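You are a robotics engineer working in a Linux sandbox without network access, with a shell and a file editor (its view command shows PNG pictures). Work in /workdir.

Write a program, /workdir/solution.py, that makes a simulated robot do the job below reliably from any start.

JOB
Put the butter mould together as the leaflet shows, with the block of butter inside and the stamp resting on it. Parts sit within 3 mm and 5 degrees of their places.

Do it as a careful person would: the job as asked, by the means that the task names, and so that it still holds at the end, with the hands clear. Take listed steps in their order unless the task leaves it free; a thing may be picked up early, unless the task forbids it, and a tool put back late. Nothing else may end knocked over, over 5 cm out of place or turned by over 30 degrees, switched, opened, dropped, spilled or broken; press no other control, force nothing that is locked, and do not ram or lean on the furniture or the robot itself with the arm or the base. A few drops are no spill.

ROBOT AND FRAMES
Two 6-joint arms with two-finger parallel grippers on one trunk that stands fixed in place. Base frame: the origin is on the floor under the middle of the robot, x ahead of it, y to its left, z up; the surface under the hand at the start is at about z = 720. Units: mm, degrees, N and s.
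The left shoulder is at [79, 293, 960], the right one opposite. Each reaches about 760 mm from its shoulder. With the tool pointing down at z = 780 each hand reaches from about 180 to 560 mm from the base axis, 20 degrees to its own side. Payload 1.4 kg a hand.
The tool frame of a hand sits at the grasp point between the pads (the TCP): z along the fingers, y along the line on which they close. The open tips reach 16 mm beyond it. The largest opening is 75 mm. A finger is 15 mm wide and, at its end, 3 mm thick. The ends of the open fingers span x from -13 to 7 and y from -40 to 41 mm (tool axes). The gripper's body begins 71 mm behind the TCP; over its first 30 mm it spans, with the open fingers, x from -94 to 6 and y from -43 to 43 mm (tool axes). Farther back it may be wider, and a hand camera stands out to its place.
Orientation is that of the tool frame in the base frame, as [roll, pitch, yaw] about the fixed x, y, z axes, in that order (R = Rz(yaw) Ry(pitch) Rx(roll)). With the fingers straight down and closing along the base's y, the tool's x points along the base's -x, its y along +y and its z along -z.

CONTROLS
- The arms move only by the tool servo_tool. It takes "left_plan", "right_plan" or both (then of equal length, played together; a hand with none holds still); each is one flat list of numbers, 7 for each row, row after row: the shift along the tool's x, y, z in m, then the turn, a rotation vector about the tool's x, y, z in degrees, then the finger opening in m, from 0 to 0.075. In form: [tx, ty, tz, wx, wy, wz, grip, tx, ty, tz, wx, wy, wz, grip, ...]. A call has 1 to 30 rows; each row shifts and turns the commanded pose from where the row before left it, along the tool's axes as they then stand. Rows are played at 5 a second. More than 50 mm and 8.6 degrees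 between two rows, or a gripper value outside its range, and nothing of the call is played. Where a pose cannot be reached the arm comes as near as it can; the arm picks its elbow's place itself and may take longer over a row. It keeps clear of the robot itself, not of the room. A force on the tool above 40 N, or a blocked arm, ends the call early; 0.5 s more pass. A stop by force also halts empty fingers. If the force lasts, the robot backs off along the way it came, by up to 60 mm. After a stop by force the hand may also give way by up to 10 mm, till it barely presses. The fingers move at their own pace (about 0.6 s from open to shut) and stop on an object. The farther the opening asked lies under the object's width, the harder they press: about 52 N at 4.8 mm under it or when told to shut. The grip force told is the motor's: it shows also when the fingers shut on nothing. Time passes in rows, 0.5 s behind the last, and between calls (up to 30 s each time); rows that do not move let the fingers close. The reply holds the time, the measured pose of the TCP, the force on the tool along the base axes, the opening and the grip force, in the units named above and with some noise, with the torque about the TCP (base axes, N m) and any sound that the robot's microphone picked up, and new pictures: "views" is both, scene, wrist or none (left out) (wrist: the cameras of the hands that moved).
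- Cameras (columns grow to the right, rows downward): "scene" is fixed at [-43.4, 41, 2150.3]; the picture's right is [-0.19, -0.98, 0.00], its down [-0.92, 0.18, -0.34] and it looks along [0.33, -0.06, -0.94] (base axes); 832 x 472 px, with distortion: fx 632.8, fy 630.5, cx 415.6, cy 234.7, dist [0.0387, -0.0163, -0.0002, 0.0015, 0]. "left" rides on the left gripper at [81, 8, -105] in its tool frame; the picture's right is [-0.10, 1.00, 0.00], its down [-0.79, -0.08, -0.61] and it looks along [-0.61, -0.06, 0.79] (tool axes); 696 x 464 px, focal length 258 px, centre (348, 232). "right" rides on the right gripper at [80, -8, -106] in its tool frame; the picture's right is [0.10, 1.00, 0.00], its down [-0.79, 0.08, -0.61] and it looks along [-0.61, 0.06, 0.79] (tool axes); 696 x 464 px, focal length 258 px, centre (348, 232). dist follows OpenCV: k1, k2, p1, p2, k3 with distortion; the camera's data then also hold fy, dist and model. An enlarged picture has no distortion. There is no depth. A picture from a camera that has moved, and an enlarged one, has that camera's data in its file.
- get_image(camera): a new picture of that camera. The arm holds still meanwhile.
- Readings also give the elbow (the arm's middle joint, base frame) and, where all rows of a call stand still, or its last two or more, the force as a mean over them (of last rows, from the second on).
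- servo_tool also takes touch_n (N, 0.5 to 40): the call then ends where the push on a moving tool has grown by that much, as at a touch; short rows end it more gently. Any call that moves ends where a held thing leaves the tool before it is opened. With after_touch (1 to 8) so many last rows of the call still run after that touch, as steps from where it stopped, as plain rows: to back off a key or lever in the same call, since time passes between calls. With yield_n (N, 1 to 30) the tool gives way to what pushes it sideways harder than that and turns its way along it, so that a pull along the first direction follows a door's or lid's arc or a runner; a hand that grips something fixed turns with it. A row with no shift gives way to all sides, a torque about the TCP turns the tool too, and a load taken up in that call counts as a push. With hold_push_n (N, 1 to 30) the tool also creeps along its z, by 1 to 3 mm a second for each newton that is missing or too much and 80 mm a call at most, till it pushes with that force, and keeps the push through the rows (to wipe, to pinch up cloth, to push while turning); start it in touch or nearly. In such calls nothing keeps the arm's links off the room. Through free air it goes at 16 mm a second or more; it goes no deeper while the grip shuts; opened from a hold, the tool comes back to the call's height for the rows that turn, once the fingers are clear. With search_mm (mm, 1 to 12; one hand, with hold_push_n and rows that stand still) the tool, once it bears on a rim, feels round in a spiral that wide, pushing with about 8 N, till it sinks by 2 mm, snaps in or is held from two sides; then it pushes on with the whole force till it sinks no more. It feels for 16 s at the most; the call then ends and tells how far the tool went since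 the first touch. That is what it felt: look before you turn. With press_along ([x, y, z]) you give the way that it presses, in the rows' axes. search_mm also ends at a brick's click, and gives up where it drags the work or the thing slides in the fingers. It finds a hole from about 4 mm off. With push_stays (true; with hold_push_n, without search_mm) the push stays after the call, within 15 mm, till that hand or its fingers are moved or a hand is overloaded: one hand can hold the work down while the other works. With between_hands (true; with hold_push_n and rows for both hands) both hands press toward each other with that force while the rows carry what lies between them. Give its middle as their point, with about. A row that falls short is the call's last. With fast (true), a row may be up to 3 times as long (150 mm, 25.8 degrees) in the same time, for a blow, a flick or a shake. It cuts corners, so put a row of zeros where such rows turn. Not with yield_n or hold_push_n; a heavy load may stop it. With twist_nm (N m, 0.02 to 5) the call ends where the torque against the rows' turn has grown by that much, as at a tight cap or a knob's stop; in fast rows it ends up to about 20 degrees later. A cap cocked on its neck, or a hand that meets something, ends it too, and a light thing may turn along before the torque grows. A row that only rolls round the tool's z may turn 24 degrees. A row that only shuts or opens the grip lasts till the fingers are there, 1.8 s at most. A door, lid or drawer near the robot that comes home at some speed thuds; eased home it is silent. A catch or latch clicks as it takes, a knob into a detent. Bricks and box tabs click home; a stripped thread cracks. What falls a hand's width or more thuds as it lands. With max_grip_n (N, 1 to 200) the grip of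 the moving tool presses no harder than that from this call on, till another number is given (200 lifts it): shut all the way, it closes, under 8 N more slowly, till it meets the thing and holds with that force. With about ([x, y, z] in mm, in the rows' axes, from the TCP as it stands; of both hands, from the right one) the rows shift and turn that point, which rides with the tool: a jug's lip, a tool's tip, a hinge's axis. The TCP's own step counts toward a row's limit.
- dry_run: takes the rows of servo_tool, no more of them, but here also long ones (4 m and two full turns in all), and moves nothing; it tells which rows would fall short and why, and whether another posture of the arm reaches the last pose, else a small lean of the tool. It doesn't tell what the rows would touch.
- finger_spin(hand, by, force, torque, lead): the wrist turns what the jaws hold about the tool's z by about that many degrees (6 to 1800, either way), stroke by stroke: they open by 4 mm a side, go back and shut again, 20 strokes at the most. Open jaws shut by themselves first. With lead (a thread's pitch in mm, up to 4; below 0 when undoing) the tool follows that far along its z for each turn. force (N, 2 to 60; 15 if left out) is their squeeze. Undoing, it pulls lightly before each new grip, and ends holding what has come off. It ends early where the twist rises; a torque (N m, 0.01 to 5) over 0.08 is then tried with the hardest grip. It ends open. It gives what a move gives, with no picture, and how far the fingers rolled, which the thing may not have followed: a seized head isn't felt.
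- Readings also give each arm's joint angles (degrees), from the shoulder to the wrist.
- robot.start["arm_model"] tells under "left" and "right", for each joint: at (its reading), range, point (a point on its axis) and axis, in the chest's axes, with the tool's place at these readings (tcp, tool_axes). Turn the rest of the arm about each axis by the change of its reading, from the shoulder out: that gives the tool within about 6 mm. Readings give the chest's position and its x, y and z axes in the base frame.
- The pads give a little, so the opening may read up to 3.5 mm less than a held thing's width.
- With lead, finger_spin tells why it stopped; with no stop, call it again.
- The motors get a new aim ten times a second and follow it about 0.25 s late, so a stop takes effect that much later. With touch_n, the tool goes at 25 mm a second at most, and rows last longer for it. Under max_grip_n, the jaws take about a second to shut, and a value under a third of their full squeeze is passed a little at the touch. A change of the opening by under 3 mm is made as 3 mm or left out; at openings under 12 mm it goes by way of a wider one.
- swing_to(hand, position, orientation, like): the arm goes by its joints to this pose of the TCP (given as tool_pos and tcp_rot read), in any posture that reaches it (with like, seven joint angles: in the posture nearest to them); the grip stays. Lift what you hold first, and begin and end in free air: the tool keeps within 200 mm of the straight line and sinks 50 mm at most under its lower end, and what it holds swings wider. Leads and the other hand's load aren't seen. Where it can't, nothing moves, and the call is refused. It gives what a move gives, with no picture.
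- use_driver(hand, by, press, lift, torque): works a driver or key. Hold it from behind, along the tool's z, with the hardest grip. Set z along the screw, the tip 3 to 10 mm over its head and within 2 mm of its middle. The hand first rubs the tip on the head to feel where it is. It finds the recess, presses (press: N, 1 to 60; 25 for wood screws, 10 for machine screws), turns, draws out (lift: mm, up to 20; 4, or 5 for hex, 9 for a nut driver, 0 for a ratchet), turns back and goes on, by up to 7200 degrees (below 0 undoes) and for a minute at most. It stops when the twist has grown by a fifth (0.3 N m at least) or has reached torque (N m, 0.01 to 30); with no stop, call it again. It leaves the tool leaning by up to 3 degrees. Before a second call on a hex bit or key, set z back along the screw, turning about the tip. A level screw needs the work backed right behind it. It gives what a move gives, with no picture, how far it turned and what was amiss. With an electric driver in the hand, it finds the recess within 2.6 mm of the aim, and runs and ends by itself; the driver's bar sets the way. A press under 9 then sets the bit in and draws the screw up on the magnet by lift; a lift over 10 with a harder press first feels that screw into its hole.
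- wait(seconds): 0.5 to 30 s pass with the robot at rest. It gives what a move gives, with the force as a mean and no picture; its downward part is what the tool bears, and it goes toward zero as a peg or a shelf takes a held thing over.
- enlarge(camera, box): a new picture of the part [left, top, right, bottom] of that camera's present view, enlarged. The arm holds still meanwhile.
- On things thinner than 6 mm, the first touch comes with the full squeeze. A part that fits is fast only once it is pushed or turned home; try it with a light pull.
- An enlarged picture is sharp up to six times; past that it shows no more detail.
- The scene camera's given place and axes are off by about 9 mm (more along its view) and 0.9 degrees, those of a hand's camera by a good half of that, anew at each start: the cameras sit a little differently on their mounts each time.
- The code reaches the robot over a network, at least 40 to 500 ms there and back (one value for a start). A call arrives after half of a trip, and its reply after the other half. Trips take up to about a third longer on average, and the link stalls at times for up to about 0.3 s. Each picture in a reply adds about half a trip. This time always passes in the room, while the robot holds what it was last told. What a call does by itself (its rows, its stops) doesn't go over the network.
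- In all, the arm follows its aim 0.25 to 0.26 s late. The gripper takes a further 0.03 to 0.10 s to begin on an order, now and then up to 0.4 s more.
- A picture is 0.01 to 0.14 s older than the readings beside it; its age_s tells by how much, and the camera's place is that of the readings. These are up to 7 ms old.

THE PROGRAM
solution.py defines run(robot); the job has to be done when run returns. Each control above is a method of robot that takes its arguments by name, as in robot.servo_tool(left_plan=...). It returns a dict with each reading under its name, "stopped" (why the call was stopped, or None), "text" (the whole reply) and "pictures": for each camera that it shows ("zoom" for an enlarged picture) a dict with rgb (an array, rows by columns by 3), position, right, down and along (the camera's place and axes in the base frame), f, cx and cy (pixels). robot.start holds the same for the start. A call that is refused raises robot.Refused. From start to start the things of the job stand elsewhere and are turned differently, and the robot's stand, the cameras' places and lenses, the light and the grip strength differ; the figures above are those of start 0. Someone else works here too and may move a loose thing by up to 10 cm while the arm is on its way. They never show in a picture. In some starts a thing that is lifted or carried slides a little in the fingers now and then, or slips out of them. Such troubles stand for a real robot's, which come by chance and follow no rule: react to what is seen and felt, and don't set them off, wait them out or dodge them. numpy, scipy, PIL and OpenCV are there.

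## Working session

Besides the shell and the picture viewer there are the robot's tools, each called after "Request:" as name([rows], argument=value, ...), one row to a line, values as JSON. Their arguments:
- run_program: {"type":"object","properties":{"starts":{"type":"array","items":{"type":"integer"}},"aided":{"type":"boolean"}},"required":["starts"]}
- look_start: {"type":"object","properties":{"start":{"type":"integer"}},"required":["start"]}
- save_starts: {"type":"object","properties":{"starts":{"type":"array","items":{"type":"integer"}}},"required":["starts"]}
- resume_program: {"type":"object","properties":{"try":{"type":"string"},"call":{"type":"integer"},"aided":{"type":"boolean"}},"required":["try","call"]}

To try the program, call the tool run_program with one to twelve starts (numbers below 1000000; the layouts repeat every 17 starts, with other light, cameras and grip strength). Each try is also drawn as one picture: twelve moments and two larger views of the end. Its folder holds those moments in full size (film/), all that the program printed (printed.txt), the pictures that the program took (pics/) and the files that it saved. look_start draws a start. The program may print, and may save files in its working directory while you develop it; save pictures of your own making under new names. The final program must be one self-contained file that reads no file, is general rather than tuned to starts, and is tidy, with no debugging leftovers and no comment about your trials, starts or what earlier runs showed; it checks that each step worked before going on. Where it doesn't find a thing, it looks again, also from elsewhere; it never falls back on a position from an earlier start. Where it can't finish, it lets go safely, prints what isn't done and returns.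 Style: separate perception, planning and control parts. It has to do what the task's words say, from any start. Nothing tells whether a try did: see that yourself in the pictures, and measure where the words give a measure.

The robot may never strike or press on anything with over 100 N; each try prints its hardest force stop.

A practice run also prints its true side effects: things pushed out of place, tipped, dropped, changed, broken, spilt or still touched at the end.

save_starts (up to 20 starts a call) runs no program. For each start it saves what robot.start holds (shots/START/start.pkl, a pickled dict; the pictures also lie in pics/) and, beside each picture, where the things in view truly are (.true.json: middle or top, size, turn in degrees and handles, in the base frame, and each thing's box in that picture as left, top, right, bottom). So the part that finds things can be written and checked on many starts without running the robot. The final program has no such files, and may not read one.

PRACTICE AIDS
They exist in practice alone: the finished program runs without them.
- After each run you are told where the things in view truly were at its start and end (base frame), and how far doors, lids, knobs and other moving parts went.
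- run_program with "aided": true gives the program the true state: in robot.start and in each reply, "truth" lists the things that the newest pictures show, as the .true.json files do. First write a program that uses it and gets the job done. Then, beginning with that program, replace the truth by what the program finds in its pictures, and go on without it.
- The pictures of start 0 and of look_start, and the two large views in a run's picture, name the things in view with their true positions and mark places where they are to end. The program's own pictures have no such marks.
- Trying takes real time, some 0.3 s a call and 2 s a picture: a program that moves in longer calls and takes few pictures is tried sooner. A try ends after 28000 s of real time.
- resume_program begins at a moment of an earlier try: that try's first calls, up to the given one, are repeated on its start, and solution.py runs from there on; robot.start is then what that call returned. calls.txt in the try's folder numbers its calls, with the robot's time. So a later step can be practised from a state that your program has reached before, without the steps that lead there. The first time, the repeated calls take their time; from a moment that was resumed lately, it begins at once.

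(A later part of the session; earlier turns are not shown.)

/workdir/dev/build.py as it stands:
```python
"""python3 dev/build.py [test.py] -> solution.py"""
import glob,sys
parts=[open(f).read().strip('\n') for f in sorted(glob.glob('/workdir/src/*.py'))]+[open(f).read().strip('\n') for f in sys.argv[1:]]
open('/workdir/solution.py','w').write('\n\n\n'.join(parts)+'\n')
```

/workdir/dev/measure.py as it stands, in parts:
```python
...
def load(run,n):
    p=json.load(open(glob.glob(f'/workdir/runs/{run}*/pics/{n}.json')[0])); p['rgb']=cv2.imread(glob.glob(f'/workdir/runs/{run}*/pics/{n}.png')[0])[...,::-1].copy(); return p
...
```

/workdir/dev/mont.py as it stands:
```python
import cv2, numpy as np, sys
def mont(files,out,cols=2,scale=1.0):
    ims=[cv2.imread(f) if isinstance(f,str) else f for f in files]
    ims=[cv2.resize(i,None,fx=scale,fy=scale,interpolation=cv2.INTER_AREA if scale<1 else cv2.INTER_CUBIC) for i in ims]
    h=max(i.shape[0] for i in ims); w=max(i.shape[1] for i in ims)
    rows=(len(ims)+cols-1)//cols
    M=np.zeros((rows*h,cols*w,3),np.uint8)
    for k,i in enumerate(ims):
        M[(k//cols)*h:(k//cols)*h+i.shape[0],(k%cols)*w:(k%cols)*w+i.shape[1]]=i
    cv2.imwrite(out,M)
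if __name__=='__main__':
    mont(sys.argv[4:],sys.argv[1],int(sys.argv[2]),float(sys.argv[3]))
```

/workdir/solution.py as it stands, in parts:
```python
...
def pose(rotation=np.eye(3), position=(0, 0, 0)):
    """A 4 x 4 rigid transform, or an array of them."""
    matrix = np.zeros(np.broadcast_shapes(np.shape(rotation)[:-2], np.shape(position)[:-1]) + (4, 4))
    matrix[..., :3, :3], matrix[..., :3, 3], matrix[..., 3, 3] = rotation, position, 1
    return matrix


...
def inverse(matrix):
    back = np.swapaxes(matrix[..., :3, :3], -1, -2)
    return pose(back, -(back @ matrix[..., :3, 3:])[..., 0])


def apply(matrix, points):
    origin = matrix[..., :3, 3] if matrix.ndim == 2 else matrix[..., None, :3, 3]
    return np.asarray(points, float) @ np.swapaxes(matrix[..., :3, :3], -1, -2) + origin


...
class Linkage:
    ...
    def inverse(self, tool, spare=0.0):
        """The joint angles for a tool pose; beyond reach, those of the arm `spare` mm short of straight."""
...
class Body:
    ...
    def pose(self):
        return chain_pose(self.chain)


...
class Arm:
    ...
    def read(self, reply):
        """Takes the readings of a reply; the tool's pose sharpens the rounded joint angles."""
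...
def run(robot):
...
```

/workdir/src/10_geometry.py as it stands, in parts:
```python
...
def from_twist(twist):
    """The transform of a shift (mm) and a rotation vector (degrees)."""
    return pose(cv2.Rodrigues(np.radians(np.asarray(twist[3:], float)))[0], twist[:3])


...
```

```bash
cd /workdir
cat > dev/fingers.py <<'EOF'
import sys; sys.path.insert(0,'/workdir/dev')
for f in ('00_head','10_geometry','22_linkage'): exec(open(f'/workdir/src/{f}.py').read())
import pickle,glob
from mont import mont
np.set_printoptions(precision=2,suppress=True,linewidth=200)
def campose(p):
    M=np.array([p['right'],p['down'],p['along']]).T; u,_,v=np.linalg.svd(M); return pose(u@v,p['position'])
D=[]
for s in range(17):
    st=pickle.load(open(f'/workdir/shots/{s}/start.pkl','rb'))
    for h in ('left','right'):
        p=st['pictures'][h]; T=pose(Rotation.from_euler('xyz',st[h+'_tcp_rot'],degrees=True).as_matrix(),st[h+'_tool_pos'])
        M=inverse(T)@campose(p); D.append((s,h,p,M,st[h+'_grip_width']))
if __name__=='__main__':
    for h in ('left','right'):
        X=np.array([np.r_[d[3][:3,3],d[3][:3,2]*57.3,d[2]['f']] for d in D if d[1]==h]); print(h,X.mean(0),X.std(0))
    ims=[]
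    for s,h,p,M,w in D[:12]:
        im=p['rgb'][...,::-1].copy()
        for sg in(1,-1):
            P=[(x,sg*(w/2+t),z) for x,t,z in [(-50,0,-36),(-30,0,-16),(-13,0,4),(-2,0,16),(5,0,16),(5,2.5,16),(5,4,9),(5,5.5,0),(5,8.6,-14),(5,11.3,-20),(5,15,-28.6),(5,19,-40),(5,30,-55)]]
            c=apply(inverse(M),P); u=c[:,:2]/c[:,2:]*p['f']+[p['cx']-.5,p['cy']-.5]
            cv2.polylines(im,[np.int32(u*16)],False,(255,255,0),1,cv2.LINE_AA,4)
        ims.append(im[150:420,130:570])
    mont(ims,'/workdir/dev/m1.png',4,1.0)
EOF
python3 dev/fingers.py
```

```text
left [  78.66    7.96 -105.45  -34.91   -3.4    45.31  257.9 ] [0.48 0.12 0.31 0.05 0.04 0.03 0.  ]
right [  78.44   -6.51 -107.01  -34.9     3.43   45.32  257.9 ] [0.16 0.14 0.16 0.05 0.06 0.04 0.  ]
```

View /workdir/dev/m1.png

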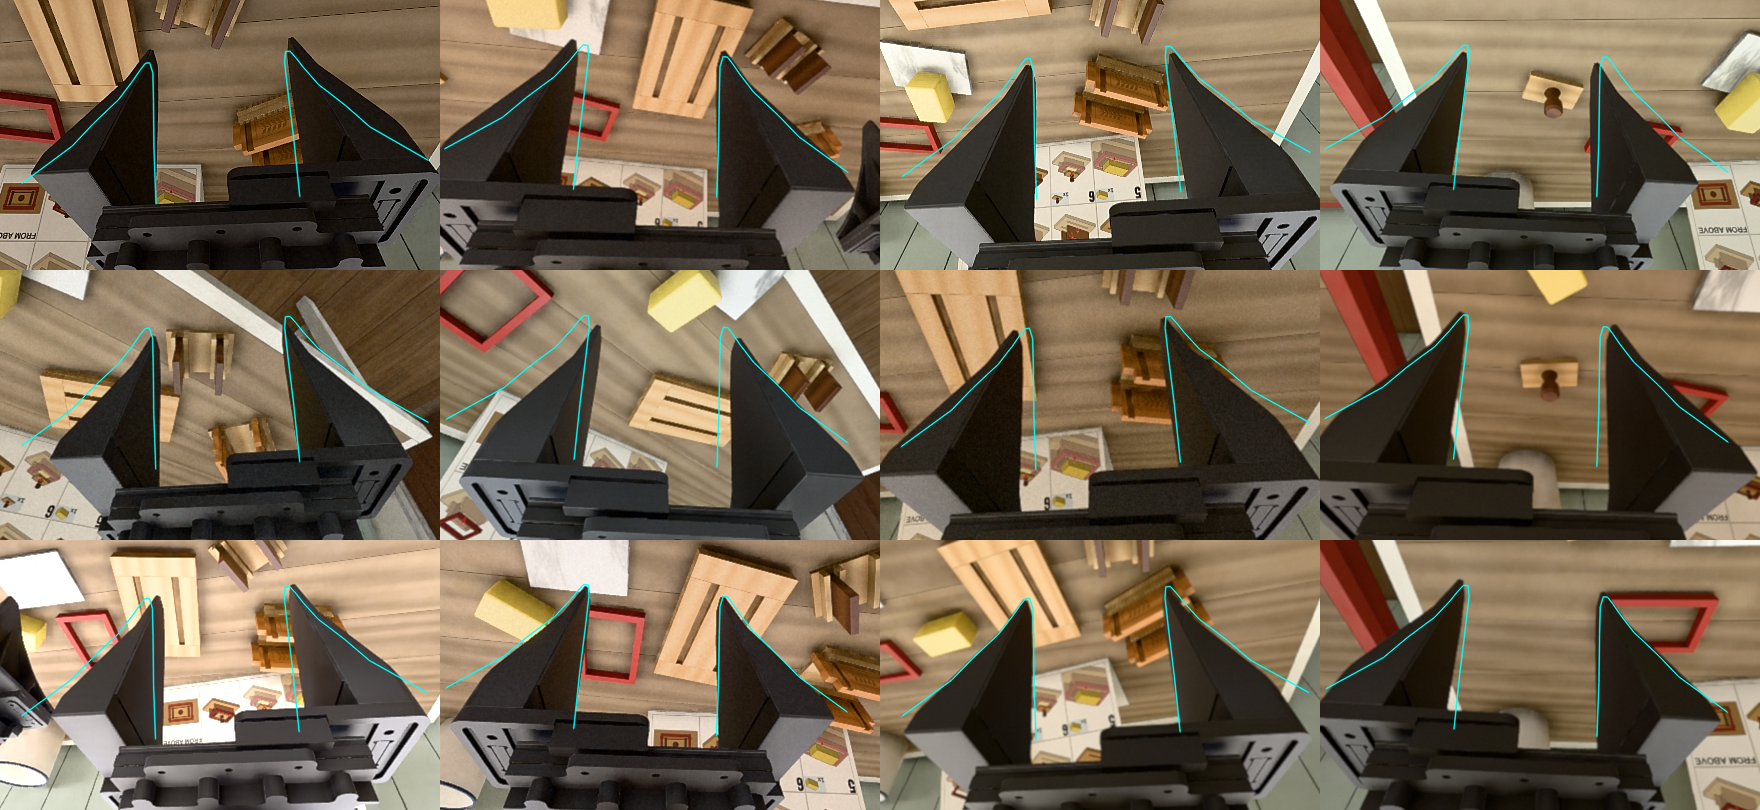

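```bash
cd /workdir && cat > dev/fingers2.py <<'EOF'
from fingers import *
from scipy.optimize import least_squares
S=pickle.load(open(glob.glob('/workdir/runs/007*/shots.pkl')[0],'rb'))
V=[(i,d[2],d[3],d[4]) for i,d in enumerate(D)]
for k in range(12,16): V.append((10,S[k]['zoom'],D[10][3],S[k]['r']['left_grip_width']))
zb=[-24,-12,0,6,11,16]; zf=[16,13,9,0,-8,-14,-20,-30,-40]
par0=np.r_[[-38,-26,-16,-11,-6.5,-2],[2,3,4,5.5,7,8.6,11.3,15.5,20]]
def poly(par): return np.array([(x,0,z) for x,z in zip(par,zb)]+[(6,0,16)]+[(6,t,z) for t,z in zip(par[6:],zf)],float)
N=len(poly(par0)); seg=np.concatenate([np.full(3,i) for i in range(N-1) if i!=5]); fr=np.tile([.17,.5,.83],N-2)
def pts(par,w,df=0):
    P=poly(par); X=P[seg]+(P[seg+1]-P[seg])*(fr+df)[:,None]+[0,w/2,0]; return np.r_[X,X*[1,-1,1]]
def proj(p,M,X):
    c=apply(inverse(M),X); return c[:,:2]/c[:,2:]*p['f']+[p['cx']-.5,p['cy']-.5]
x=np.zeros((34,6)); par=par0.copy()
for it,W in enumerate((14,10,7,5,3,3,2,2,2)):
    M=[]
    for i,p,M0,w in V:
        C=M0@from_twist(x[i]); u=proj(p,C,pts(par,w)); t=proj(p,C,pts(par,w,.01))-u; t/=np.linalg.norm(t,axis=1,keepdims=True); n=t[:,::-1]*[1,-1]
        h=len(u)//2
        cen=proj(p,C,np.array([[-15,w/2+5,-25],[-15,-w/2-5,-25.]])); n*=np.sign(((u-np.repeat(cen,h,0))*n).sum(1))[:,None]
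        Wp=W*p['f']/258; s=np.arange(-Wp-1,Wp+1.01,.5); g=(u[:,None]+s[None,:,None]*n[:,None]).astype(np.float32)
        im=cv2.GaussianBlur(p['rgb'].astype(np.float32).max(2),(0,0),.7); pr=cv2.remap(im,g[...,0],g[...,1],cv2.INTER_CUBIC,borderMode=cv2.BORDER_REPLICATE)
        G=pr[:,2:]-pr[:,:-2]; s=s[1:-1]; pk=(G[:,1:-1]>G[:,2:])&(G[:,1:-1]>=G[:,:-2]); sc=G[:,1:-1]/(20+pr[:,:-4])*pk; j=sc.argmax(1)+1; r=np.arange(len(j))
        a,b,c=G[r,j-1],G[r,j],G[r,j+1]; off=s[j]+.25*(a-c)/(a-2*b+c-1e-9); M.append((u+off[:,None]*n,n,(b>8)&(sc.max(1)>0)))
    def res(z):
        X=z[:204].reshape(34,6); q=z[204:]
        o=[((proj(p,M0@from_twist(X[i]),pts(q,w))-m[0])*m[1]).sum(1)*m[2] for (i,p,M0,w),m in zip(V,M)]
        return np.concatenate(o+[(X/[4,4,4,.5,.5,.5]).ravel()*0.3,(q-par0)*(3 if it<3 else 0.1)])
    r=least_squares(res,np.r_[x.ravel(),par],loss='soft_l1',f_scale=max(.4,W/5),max_nfev=5); x=r.x[:204].reshape(34,6); par=r.x[204:]
    print(W,np.median(np.abs(r.fun)).round(2),par)
print(x.mean(0),x.std(0)); print(poly(par).round(1).tolist())
ims=[]
for i,p,M0,w in V[:8]+V[-4:]:
    im=p['rgb'][...,::-1].copy(); k=2 if p['f']<300 else 1; im=cv2.resize(im,None,fx=k,fy=k,interpolation=cv2.INTER_CUBIC)
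    for u in proj(p,M0@from_twist(x[i]),pts(par,w)): cv2.circle(im,tuple(np.int32(((u+.5)*k-.5)*16)),16,(255,255,0),-1,cv2.LINE_AA,4)
    ims.append(im[330:700,380:1010] if k==2 else im[90:460,30:660])
mont(ims,'/workdir/dev/m1.png',3,1.0)
EOF
cd dev && time python3 fingers2.py
```

```text
14 1.69 [-37.76 -26.12 -16.61 -11.56  -6.91  -2.02   1.69   2.85   3.77   5.46   6.8    8.25  10.81  14.93  19.41]
10 1.27 [-37.75 -26.12 -16.61 -11.56  -6.91  -2.02   1.68   2.82   3.74   5.42   6.77   8.22  10.78  14.9   19.4 ]
7 0.52 [-37.17 -25.82 -17.23 -12.16  -7.42  -2.08   1.96   3.44   4.01   5.67   7.     8.7   11.31  15.48  19.64]
5 0.36 [-33.83 -24.97 -18.71 -13.52  -9.29  -2.96   2.35   3.17   3.94   5.61   6.97   8.75  11.31  15.51  19.61]
3 0.33 [-33.85 -25.05 -18.73 -13.52  -9.32  -3.01   2.37   3.22   3.91   5.56   6.88   8.73  11.37  15.7   19.83]
3 0.34 [-33.85 -25.05 -18.73 -13.52  -9.32  -3.01   2.37   3.22   3.91   5.56   6.88   8.73  11.37  15.7   19.83]
2 0.31 [-33.85 -25.05 -18.73 -13.52  -9.32  -3.01   2.37   3.22   3.91   5.56   6.88   8.73  11.37  15.7   19.83]
2 0.31 [-33.85 -25.05 -18.73 -13.52  -9.32  -3.01   2.37   3.22   3.91   5.56   6.88   8.73  11.37  15.7   19.83]
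2 0.31 [-33.85 -25.05 -18.73 -13.52  -9.32  -3.01   2.37   3.22   3.91   5.56   6.88   8.73  11.37  15.7   19.83]
[-0.18 -0.14 -0.11  0.52 -0.24  0.33] [0.59 1.42 2.69 0.89 1.08 0.72]
[[-33.8, 0.0, -24.0], [-25.1, 0.0, -12.0], [-18.7, 0.0, 0.0], [-13.5, 0.0, 6.0], [-9.3, 0.0, 11.0], [-3.0, 0.0, 16.0], [6.0, 0.0, 16.0], [6.0, 2.4, 16.0], [6.0, 3.2, 13.0], [6.0, 3.9, 9.0], [6.0, 5.6, 0.0], [6.0, 6.9, -8.0], [6.0, 8.7, -14.0], [6.0, 11.4, -20.0], [6.0, 15.7, -30.0], [6.0, 19.8, -40.0]]
real	0m25.866s
user	0m29.348s
sys	0m0.573s
```

View /workdir/dev/m1.png

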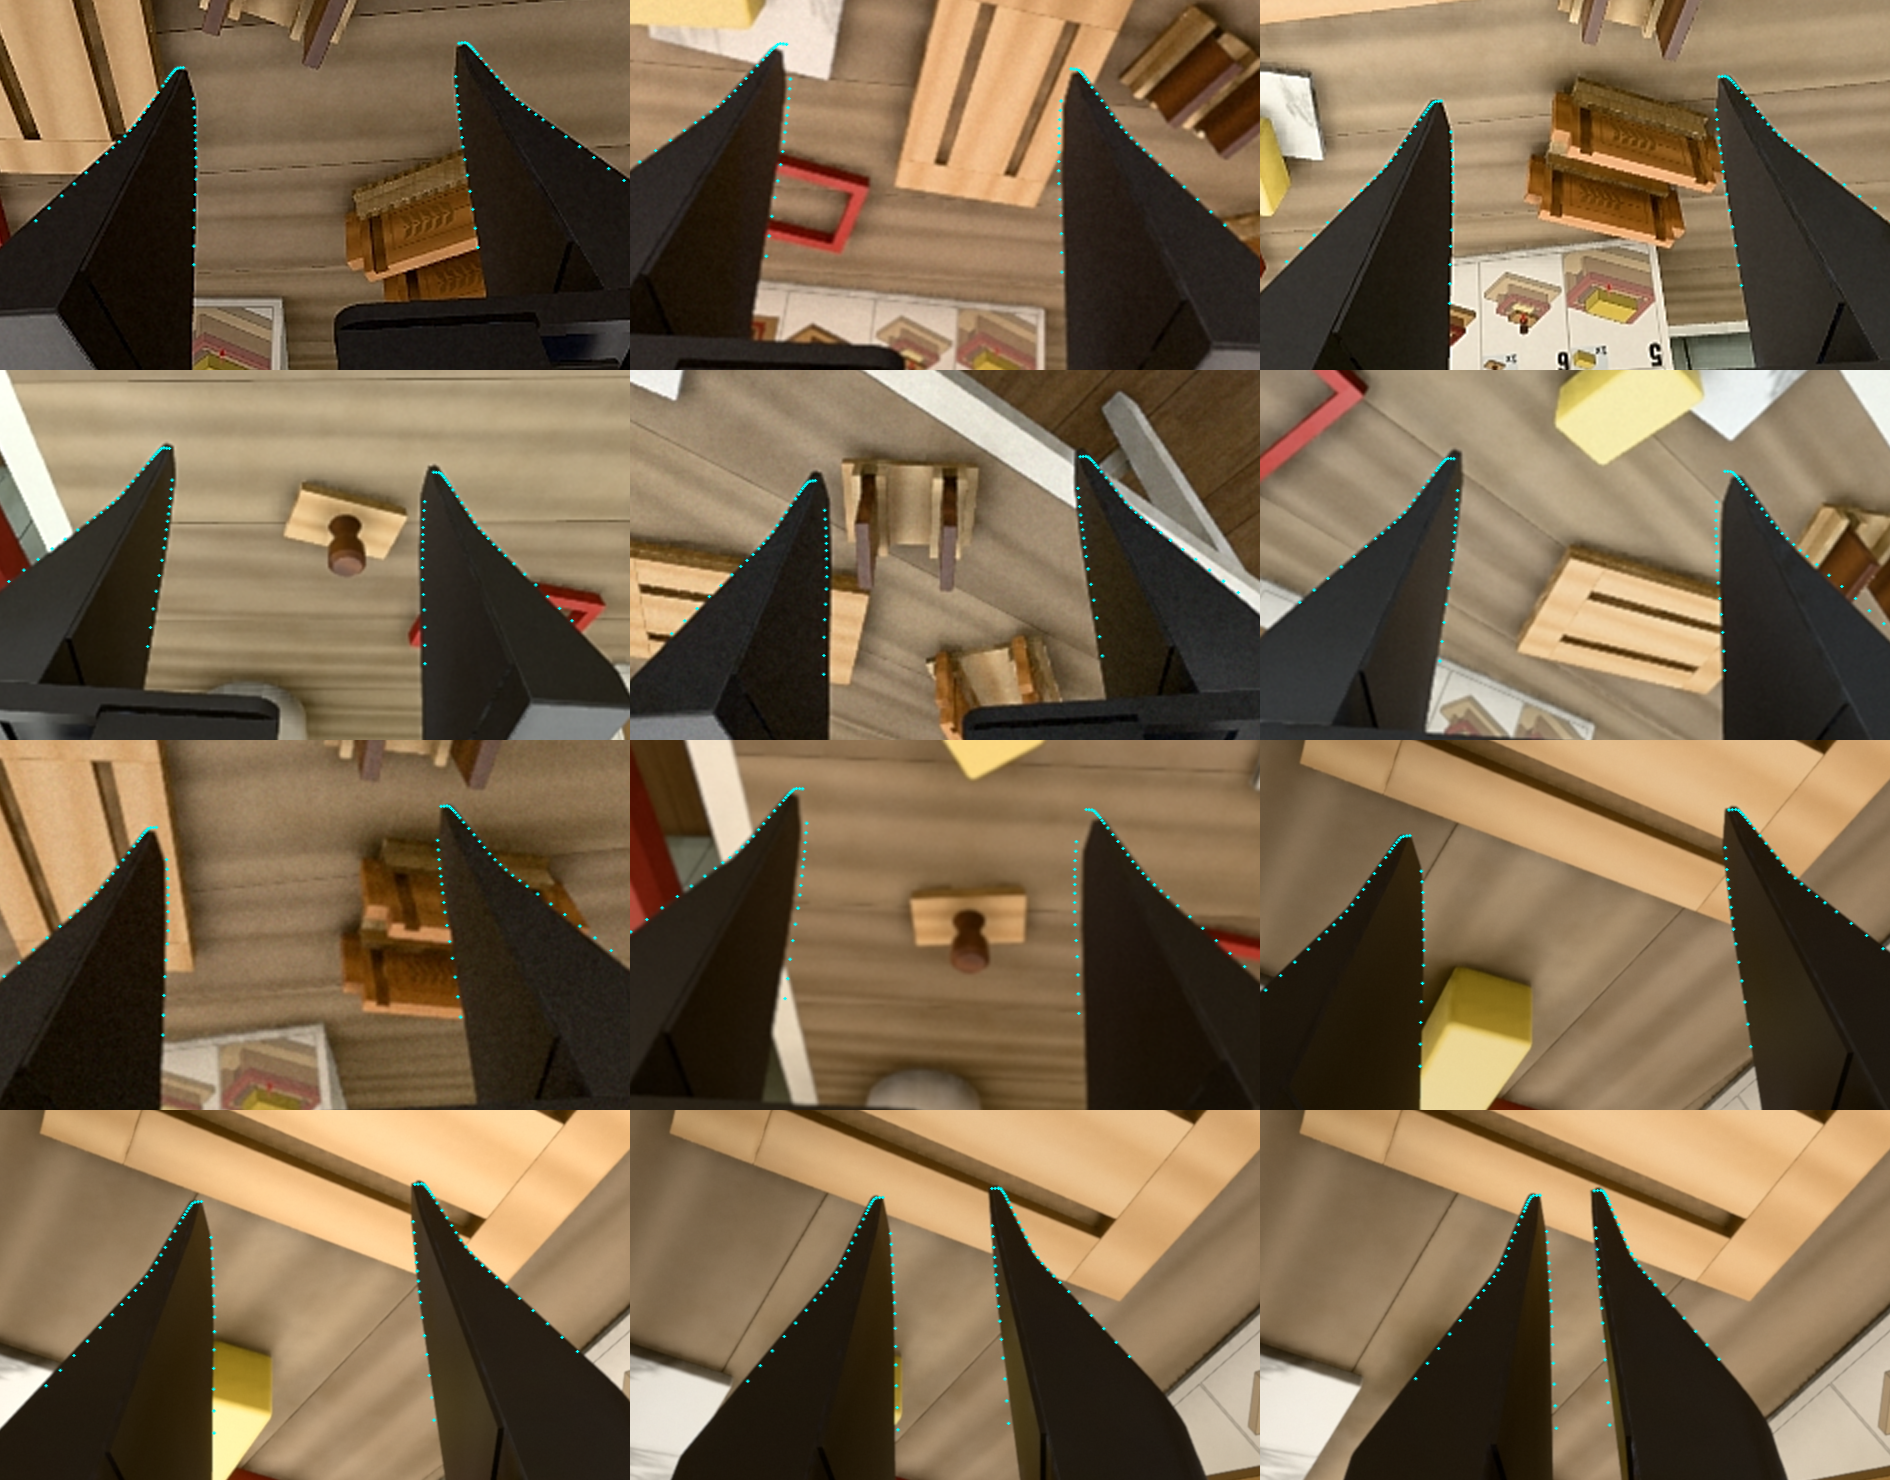

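```bash
cd /workdir/dev && python3 - <<'EOF'
s=open('fingers2.py').read()
a=s.index("    def res(z):"); b=s.index("print(x.mean(0)")
s=s[:a]+'''    for inner in range(3):
        n_=204+len(par); H=np.zeros((n_,n_)); g=np.zeros(n_); R=[]
        for (i,p,M0,w),m in zip(V,M):
            f=lambda a,q:((proj(p,M0@from_twist(a),pts(q,w))-m[0])*m[1]).sum(1)
            r0=f(x[i],par); J=np.array([(f(x[i]+1e-3*e,par)-r0)/1e-3 for e in np.eye(6)]+[(f(x[i],par+1e-3*e)-r0)/1e-3 for e in np.eye(len(par))]).T
            wt=m[2]/(1+(r0/max(.5,W/3))**2)/0.8**2; ix=np.r_[6*i:6*i+6,204:n_]; H[np.ix_(ix,ix)]+=(J.T*wt)@J; g[ix]-=J.T@(wt*r0); R.append(r0)
        pw=np.r_[np.tile(1/np.array([4,4,4,.4,.4,.4])**2,34),np.full(len(par),100 if it<3 else 0.1)]
        d=np.linalg.solve(H+np.diag(pw),g-pw*np.r_[x.ravel(),par-par0]); x=x+d[:204].reshape(34,6); par=par+d[204:]
    print(W,np.median(np.abs(np.concatenate(R))).round(2),par)
'''+s[b:]
s=s.replace("(14,10,7,5,3,3,2,2,2)","(16,14,10,7,5,3,3,2,2,2)").replace("print(x.mean(0)","print(x[:8]);print(x.mean(0)")
open('fingers2.py','w').write(s)
EOF
time python3 fingers2.py
```

```text
16 0.42 [-37.38 -25.89 -16.65 -11.63  -6.88  -1.83   2.2    3.41   4.16   5.72   7.19   8.91  11.52  15.61  19.88]
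14 0.25 [-37.26 -25.69 -16.56 -11.56  -6.94  -2.1    2.5    3.38   4.07   5.67   6.97   8.7   11.33  15.42  19.69]
10 0.23 [-37.34 -25.69 -16.53 -11.54  -6.94  -2.09   2.54   3.39   4.05   5.67   6.98   8.67  11.33  15.43  19.7 ]
7 0.15 [-33.68 -26.42 -18.98 -13.77  -9.7   -3.55   2.56   3.23   3.89   5.56   6.87   8.69  11.37  15.52  19.76]
5 0.14 [-34.05 -26.3  -18.81 -13.98  -9.33  -4.77   2.56   3.19   3.89   5.53   6.82   8.69  11.34  15.5   19.71]
3 0.14 [-34.12 -26.31 -18.84 -14.01  -9.34  -4.82   2.54   3.19   3.86   5.54   6.82   8.69  11.34  15.5   19.71]
3 0.13 [-34.16 -26.33 -18.86 -14.05  -9.37  -4.86   2.52   3.18   3.86   5.52   6.82   8.68  11.34  15.49  19.71]
2 0.13 [-34.2  -26.37 -18.87 -14.06  -9.39  -4.86   2.53   3.16   3.86   5.51   6.8    8.67  11.32  15.47  19.69]
2 0.13 [-34.19 -26.36 -18.85 -14.02  -9.36  -4.81   2.54   3.18   3.87   5.52   6.81   8.67  11.31  15.47  19.69]
2 0.13 [-34.23 -26.38 -18.86 -14.04  -9.38  -4.84   2.54   3.17   3.85   5.52   6.81   8.66  11.31  15.48  19.68]
[[ -1.31   7.42  -0.86   0.2   -0.19  -0.13]
 [  2.54   0.45   8.61  -0.27   0.29   0.54]
 [ -1.31  -4.62   2.28  -0.03   0.07   0.05]
 [  2.96  -2.96  -8.69   0.23   0.07   0.03]
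 [ -0.98  -4.66 -10.09  -0.12  -0.06   0.22]
 [ -6.28  -6.53   0.48  -0.03  -0.13  -0.46]
 [  4.4   -1.84   6.68   0.27   0.03  -0.04]
 [ -1.74  -1.52  11.4   -0.2    0.2    0.24]]
[-0.83 -1.31  0.02  0.06  0.03  0.13] [3.01 3.04 5.16 0.21 0.16 0.25]
[[-34.2, 0.0, -24.0], [-26.4, 0.0, -12.0], [-18.9, 0.0, 0.0], [-14.0, 0.0, 6.0], [-9.4, 0.0, 11.0], [-4.8, 0.0, 16.0], [6.0, 0.0, 16.0], [6.0, 2.5, 16.0], [6.0, 3.2, 13.0], [6.0, 3.9, 9.0], [6.0, 5.5, 0.0], [6.0, 6.8, -8.0], [6.0, 8.7, -14.0], [6.0, 11.3, -20.0], [6.0, 15.5, -30.0], [6.0, 19.7, -40.0]]
real	0m10.920s
user	0m10.883s
sys	0m0.228s
```

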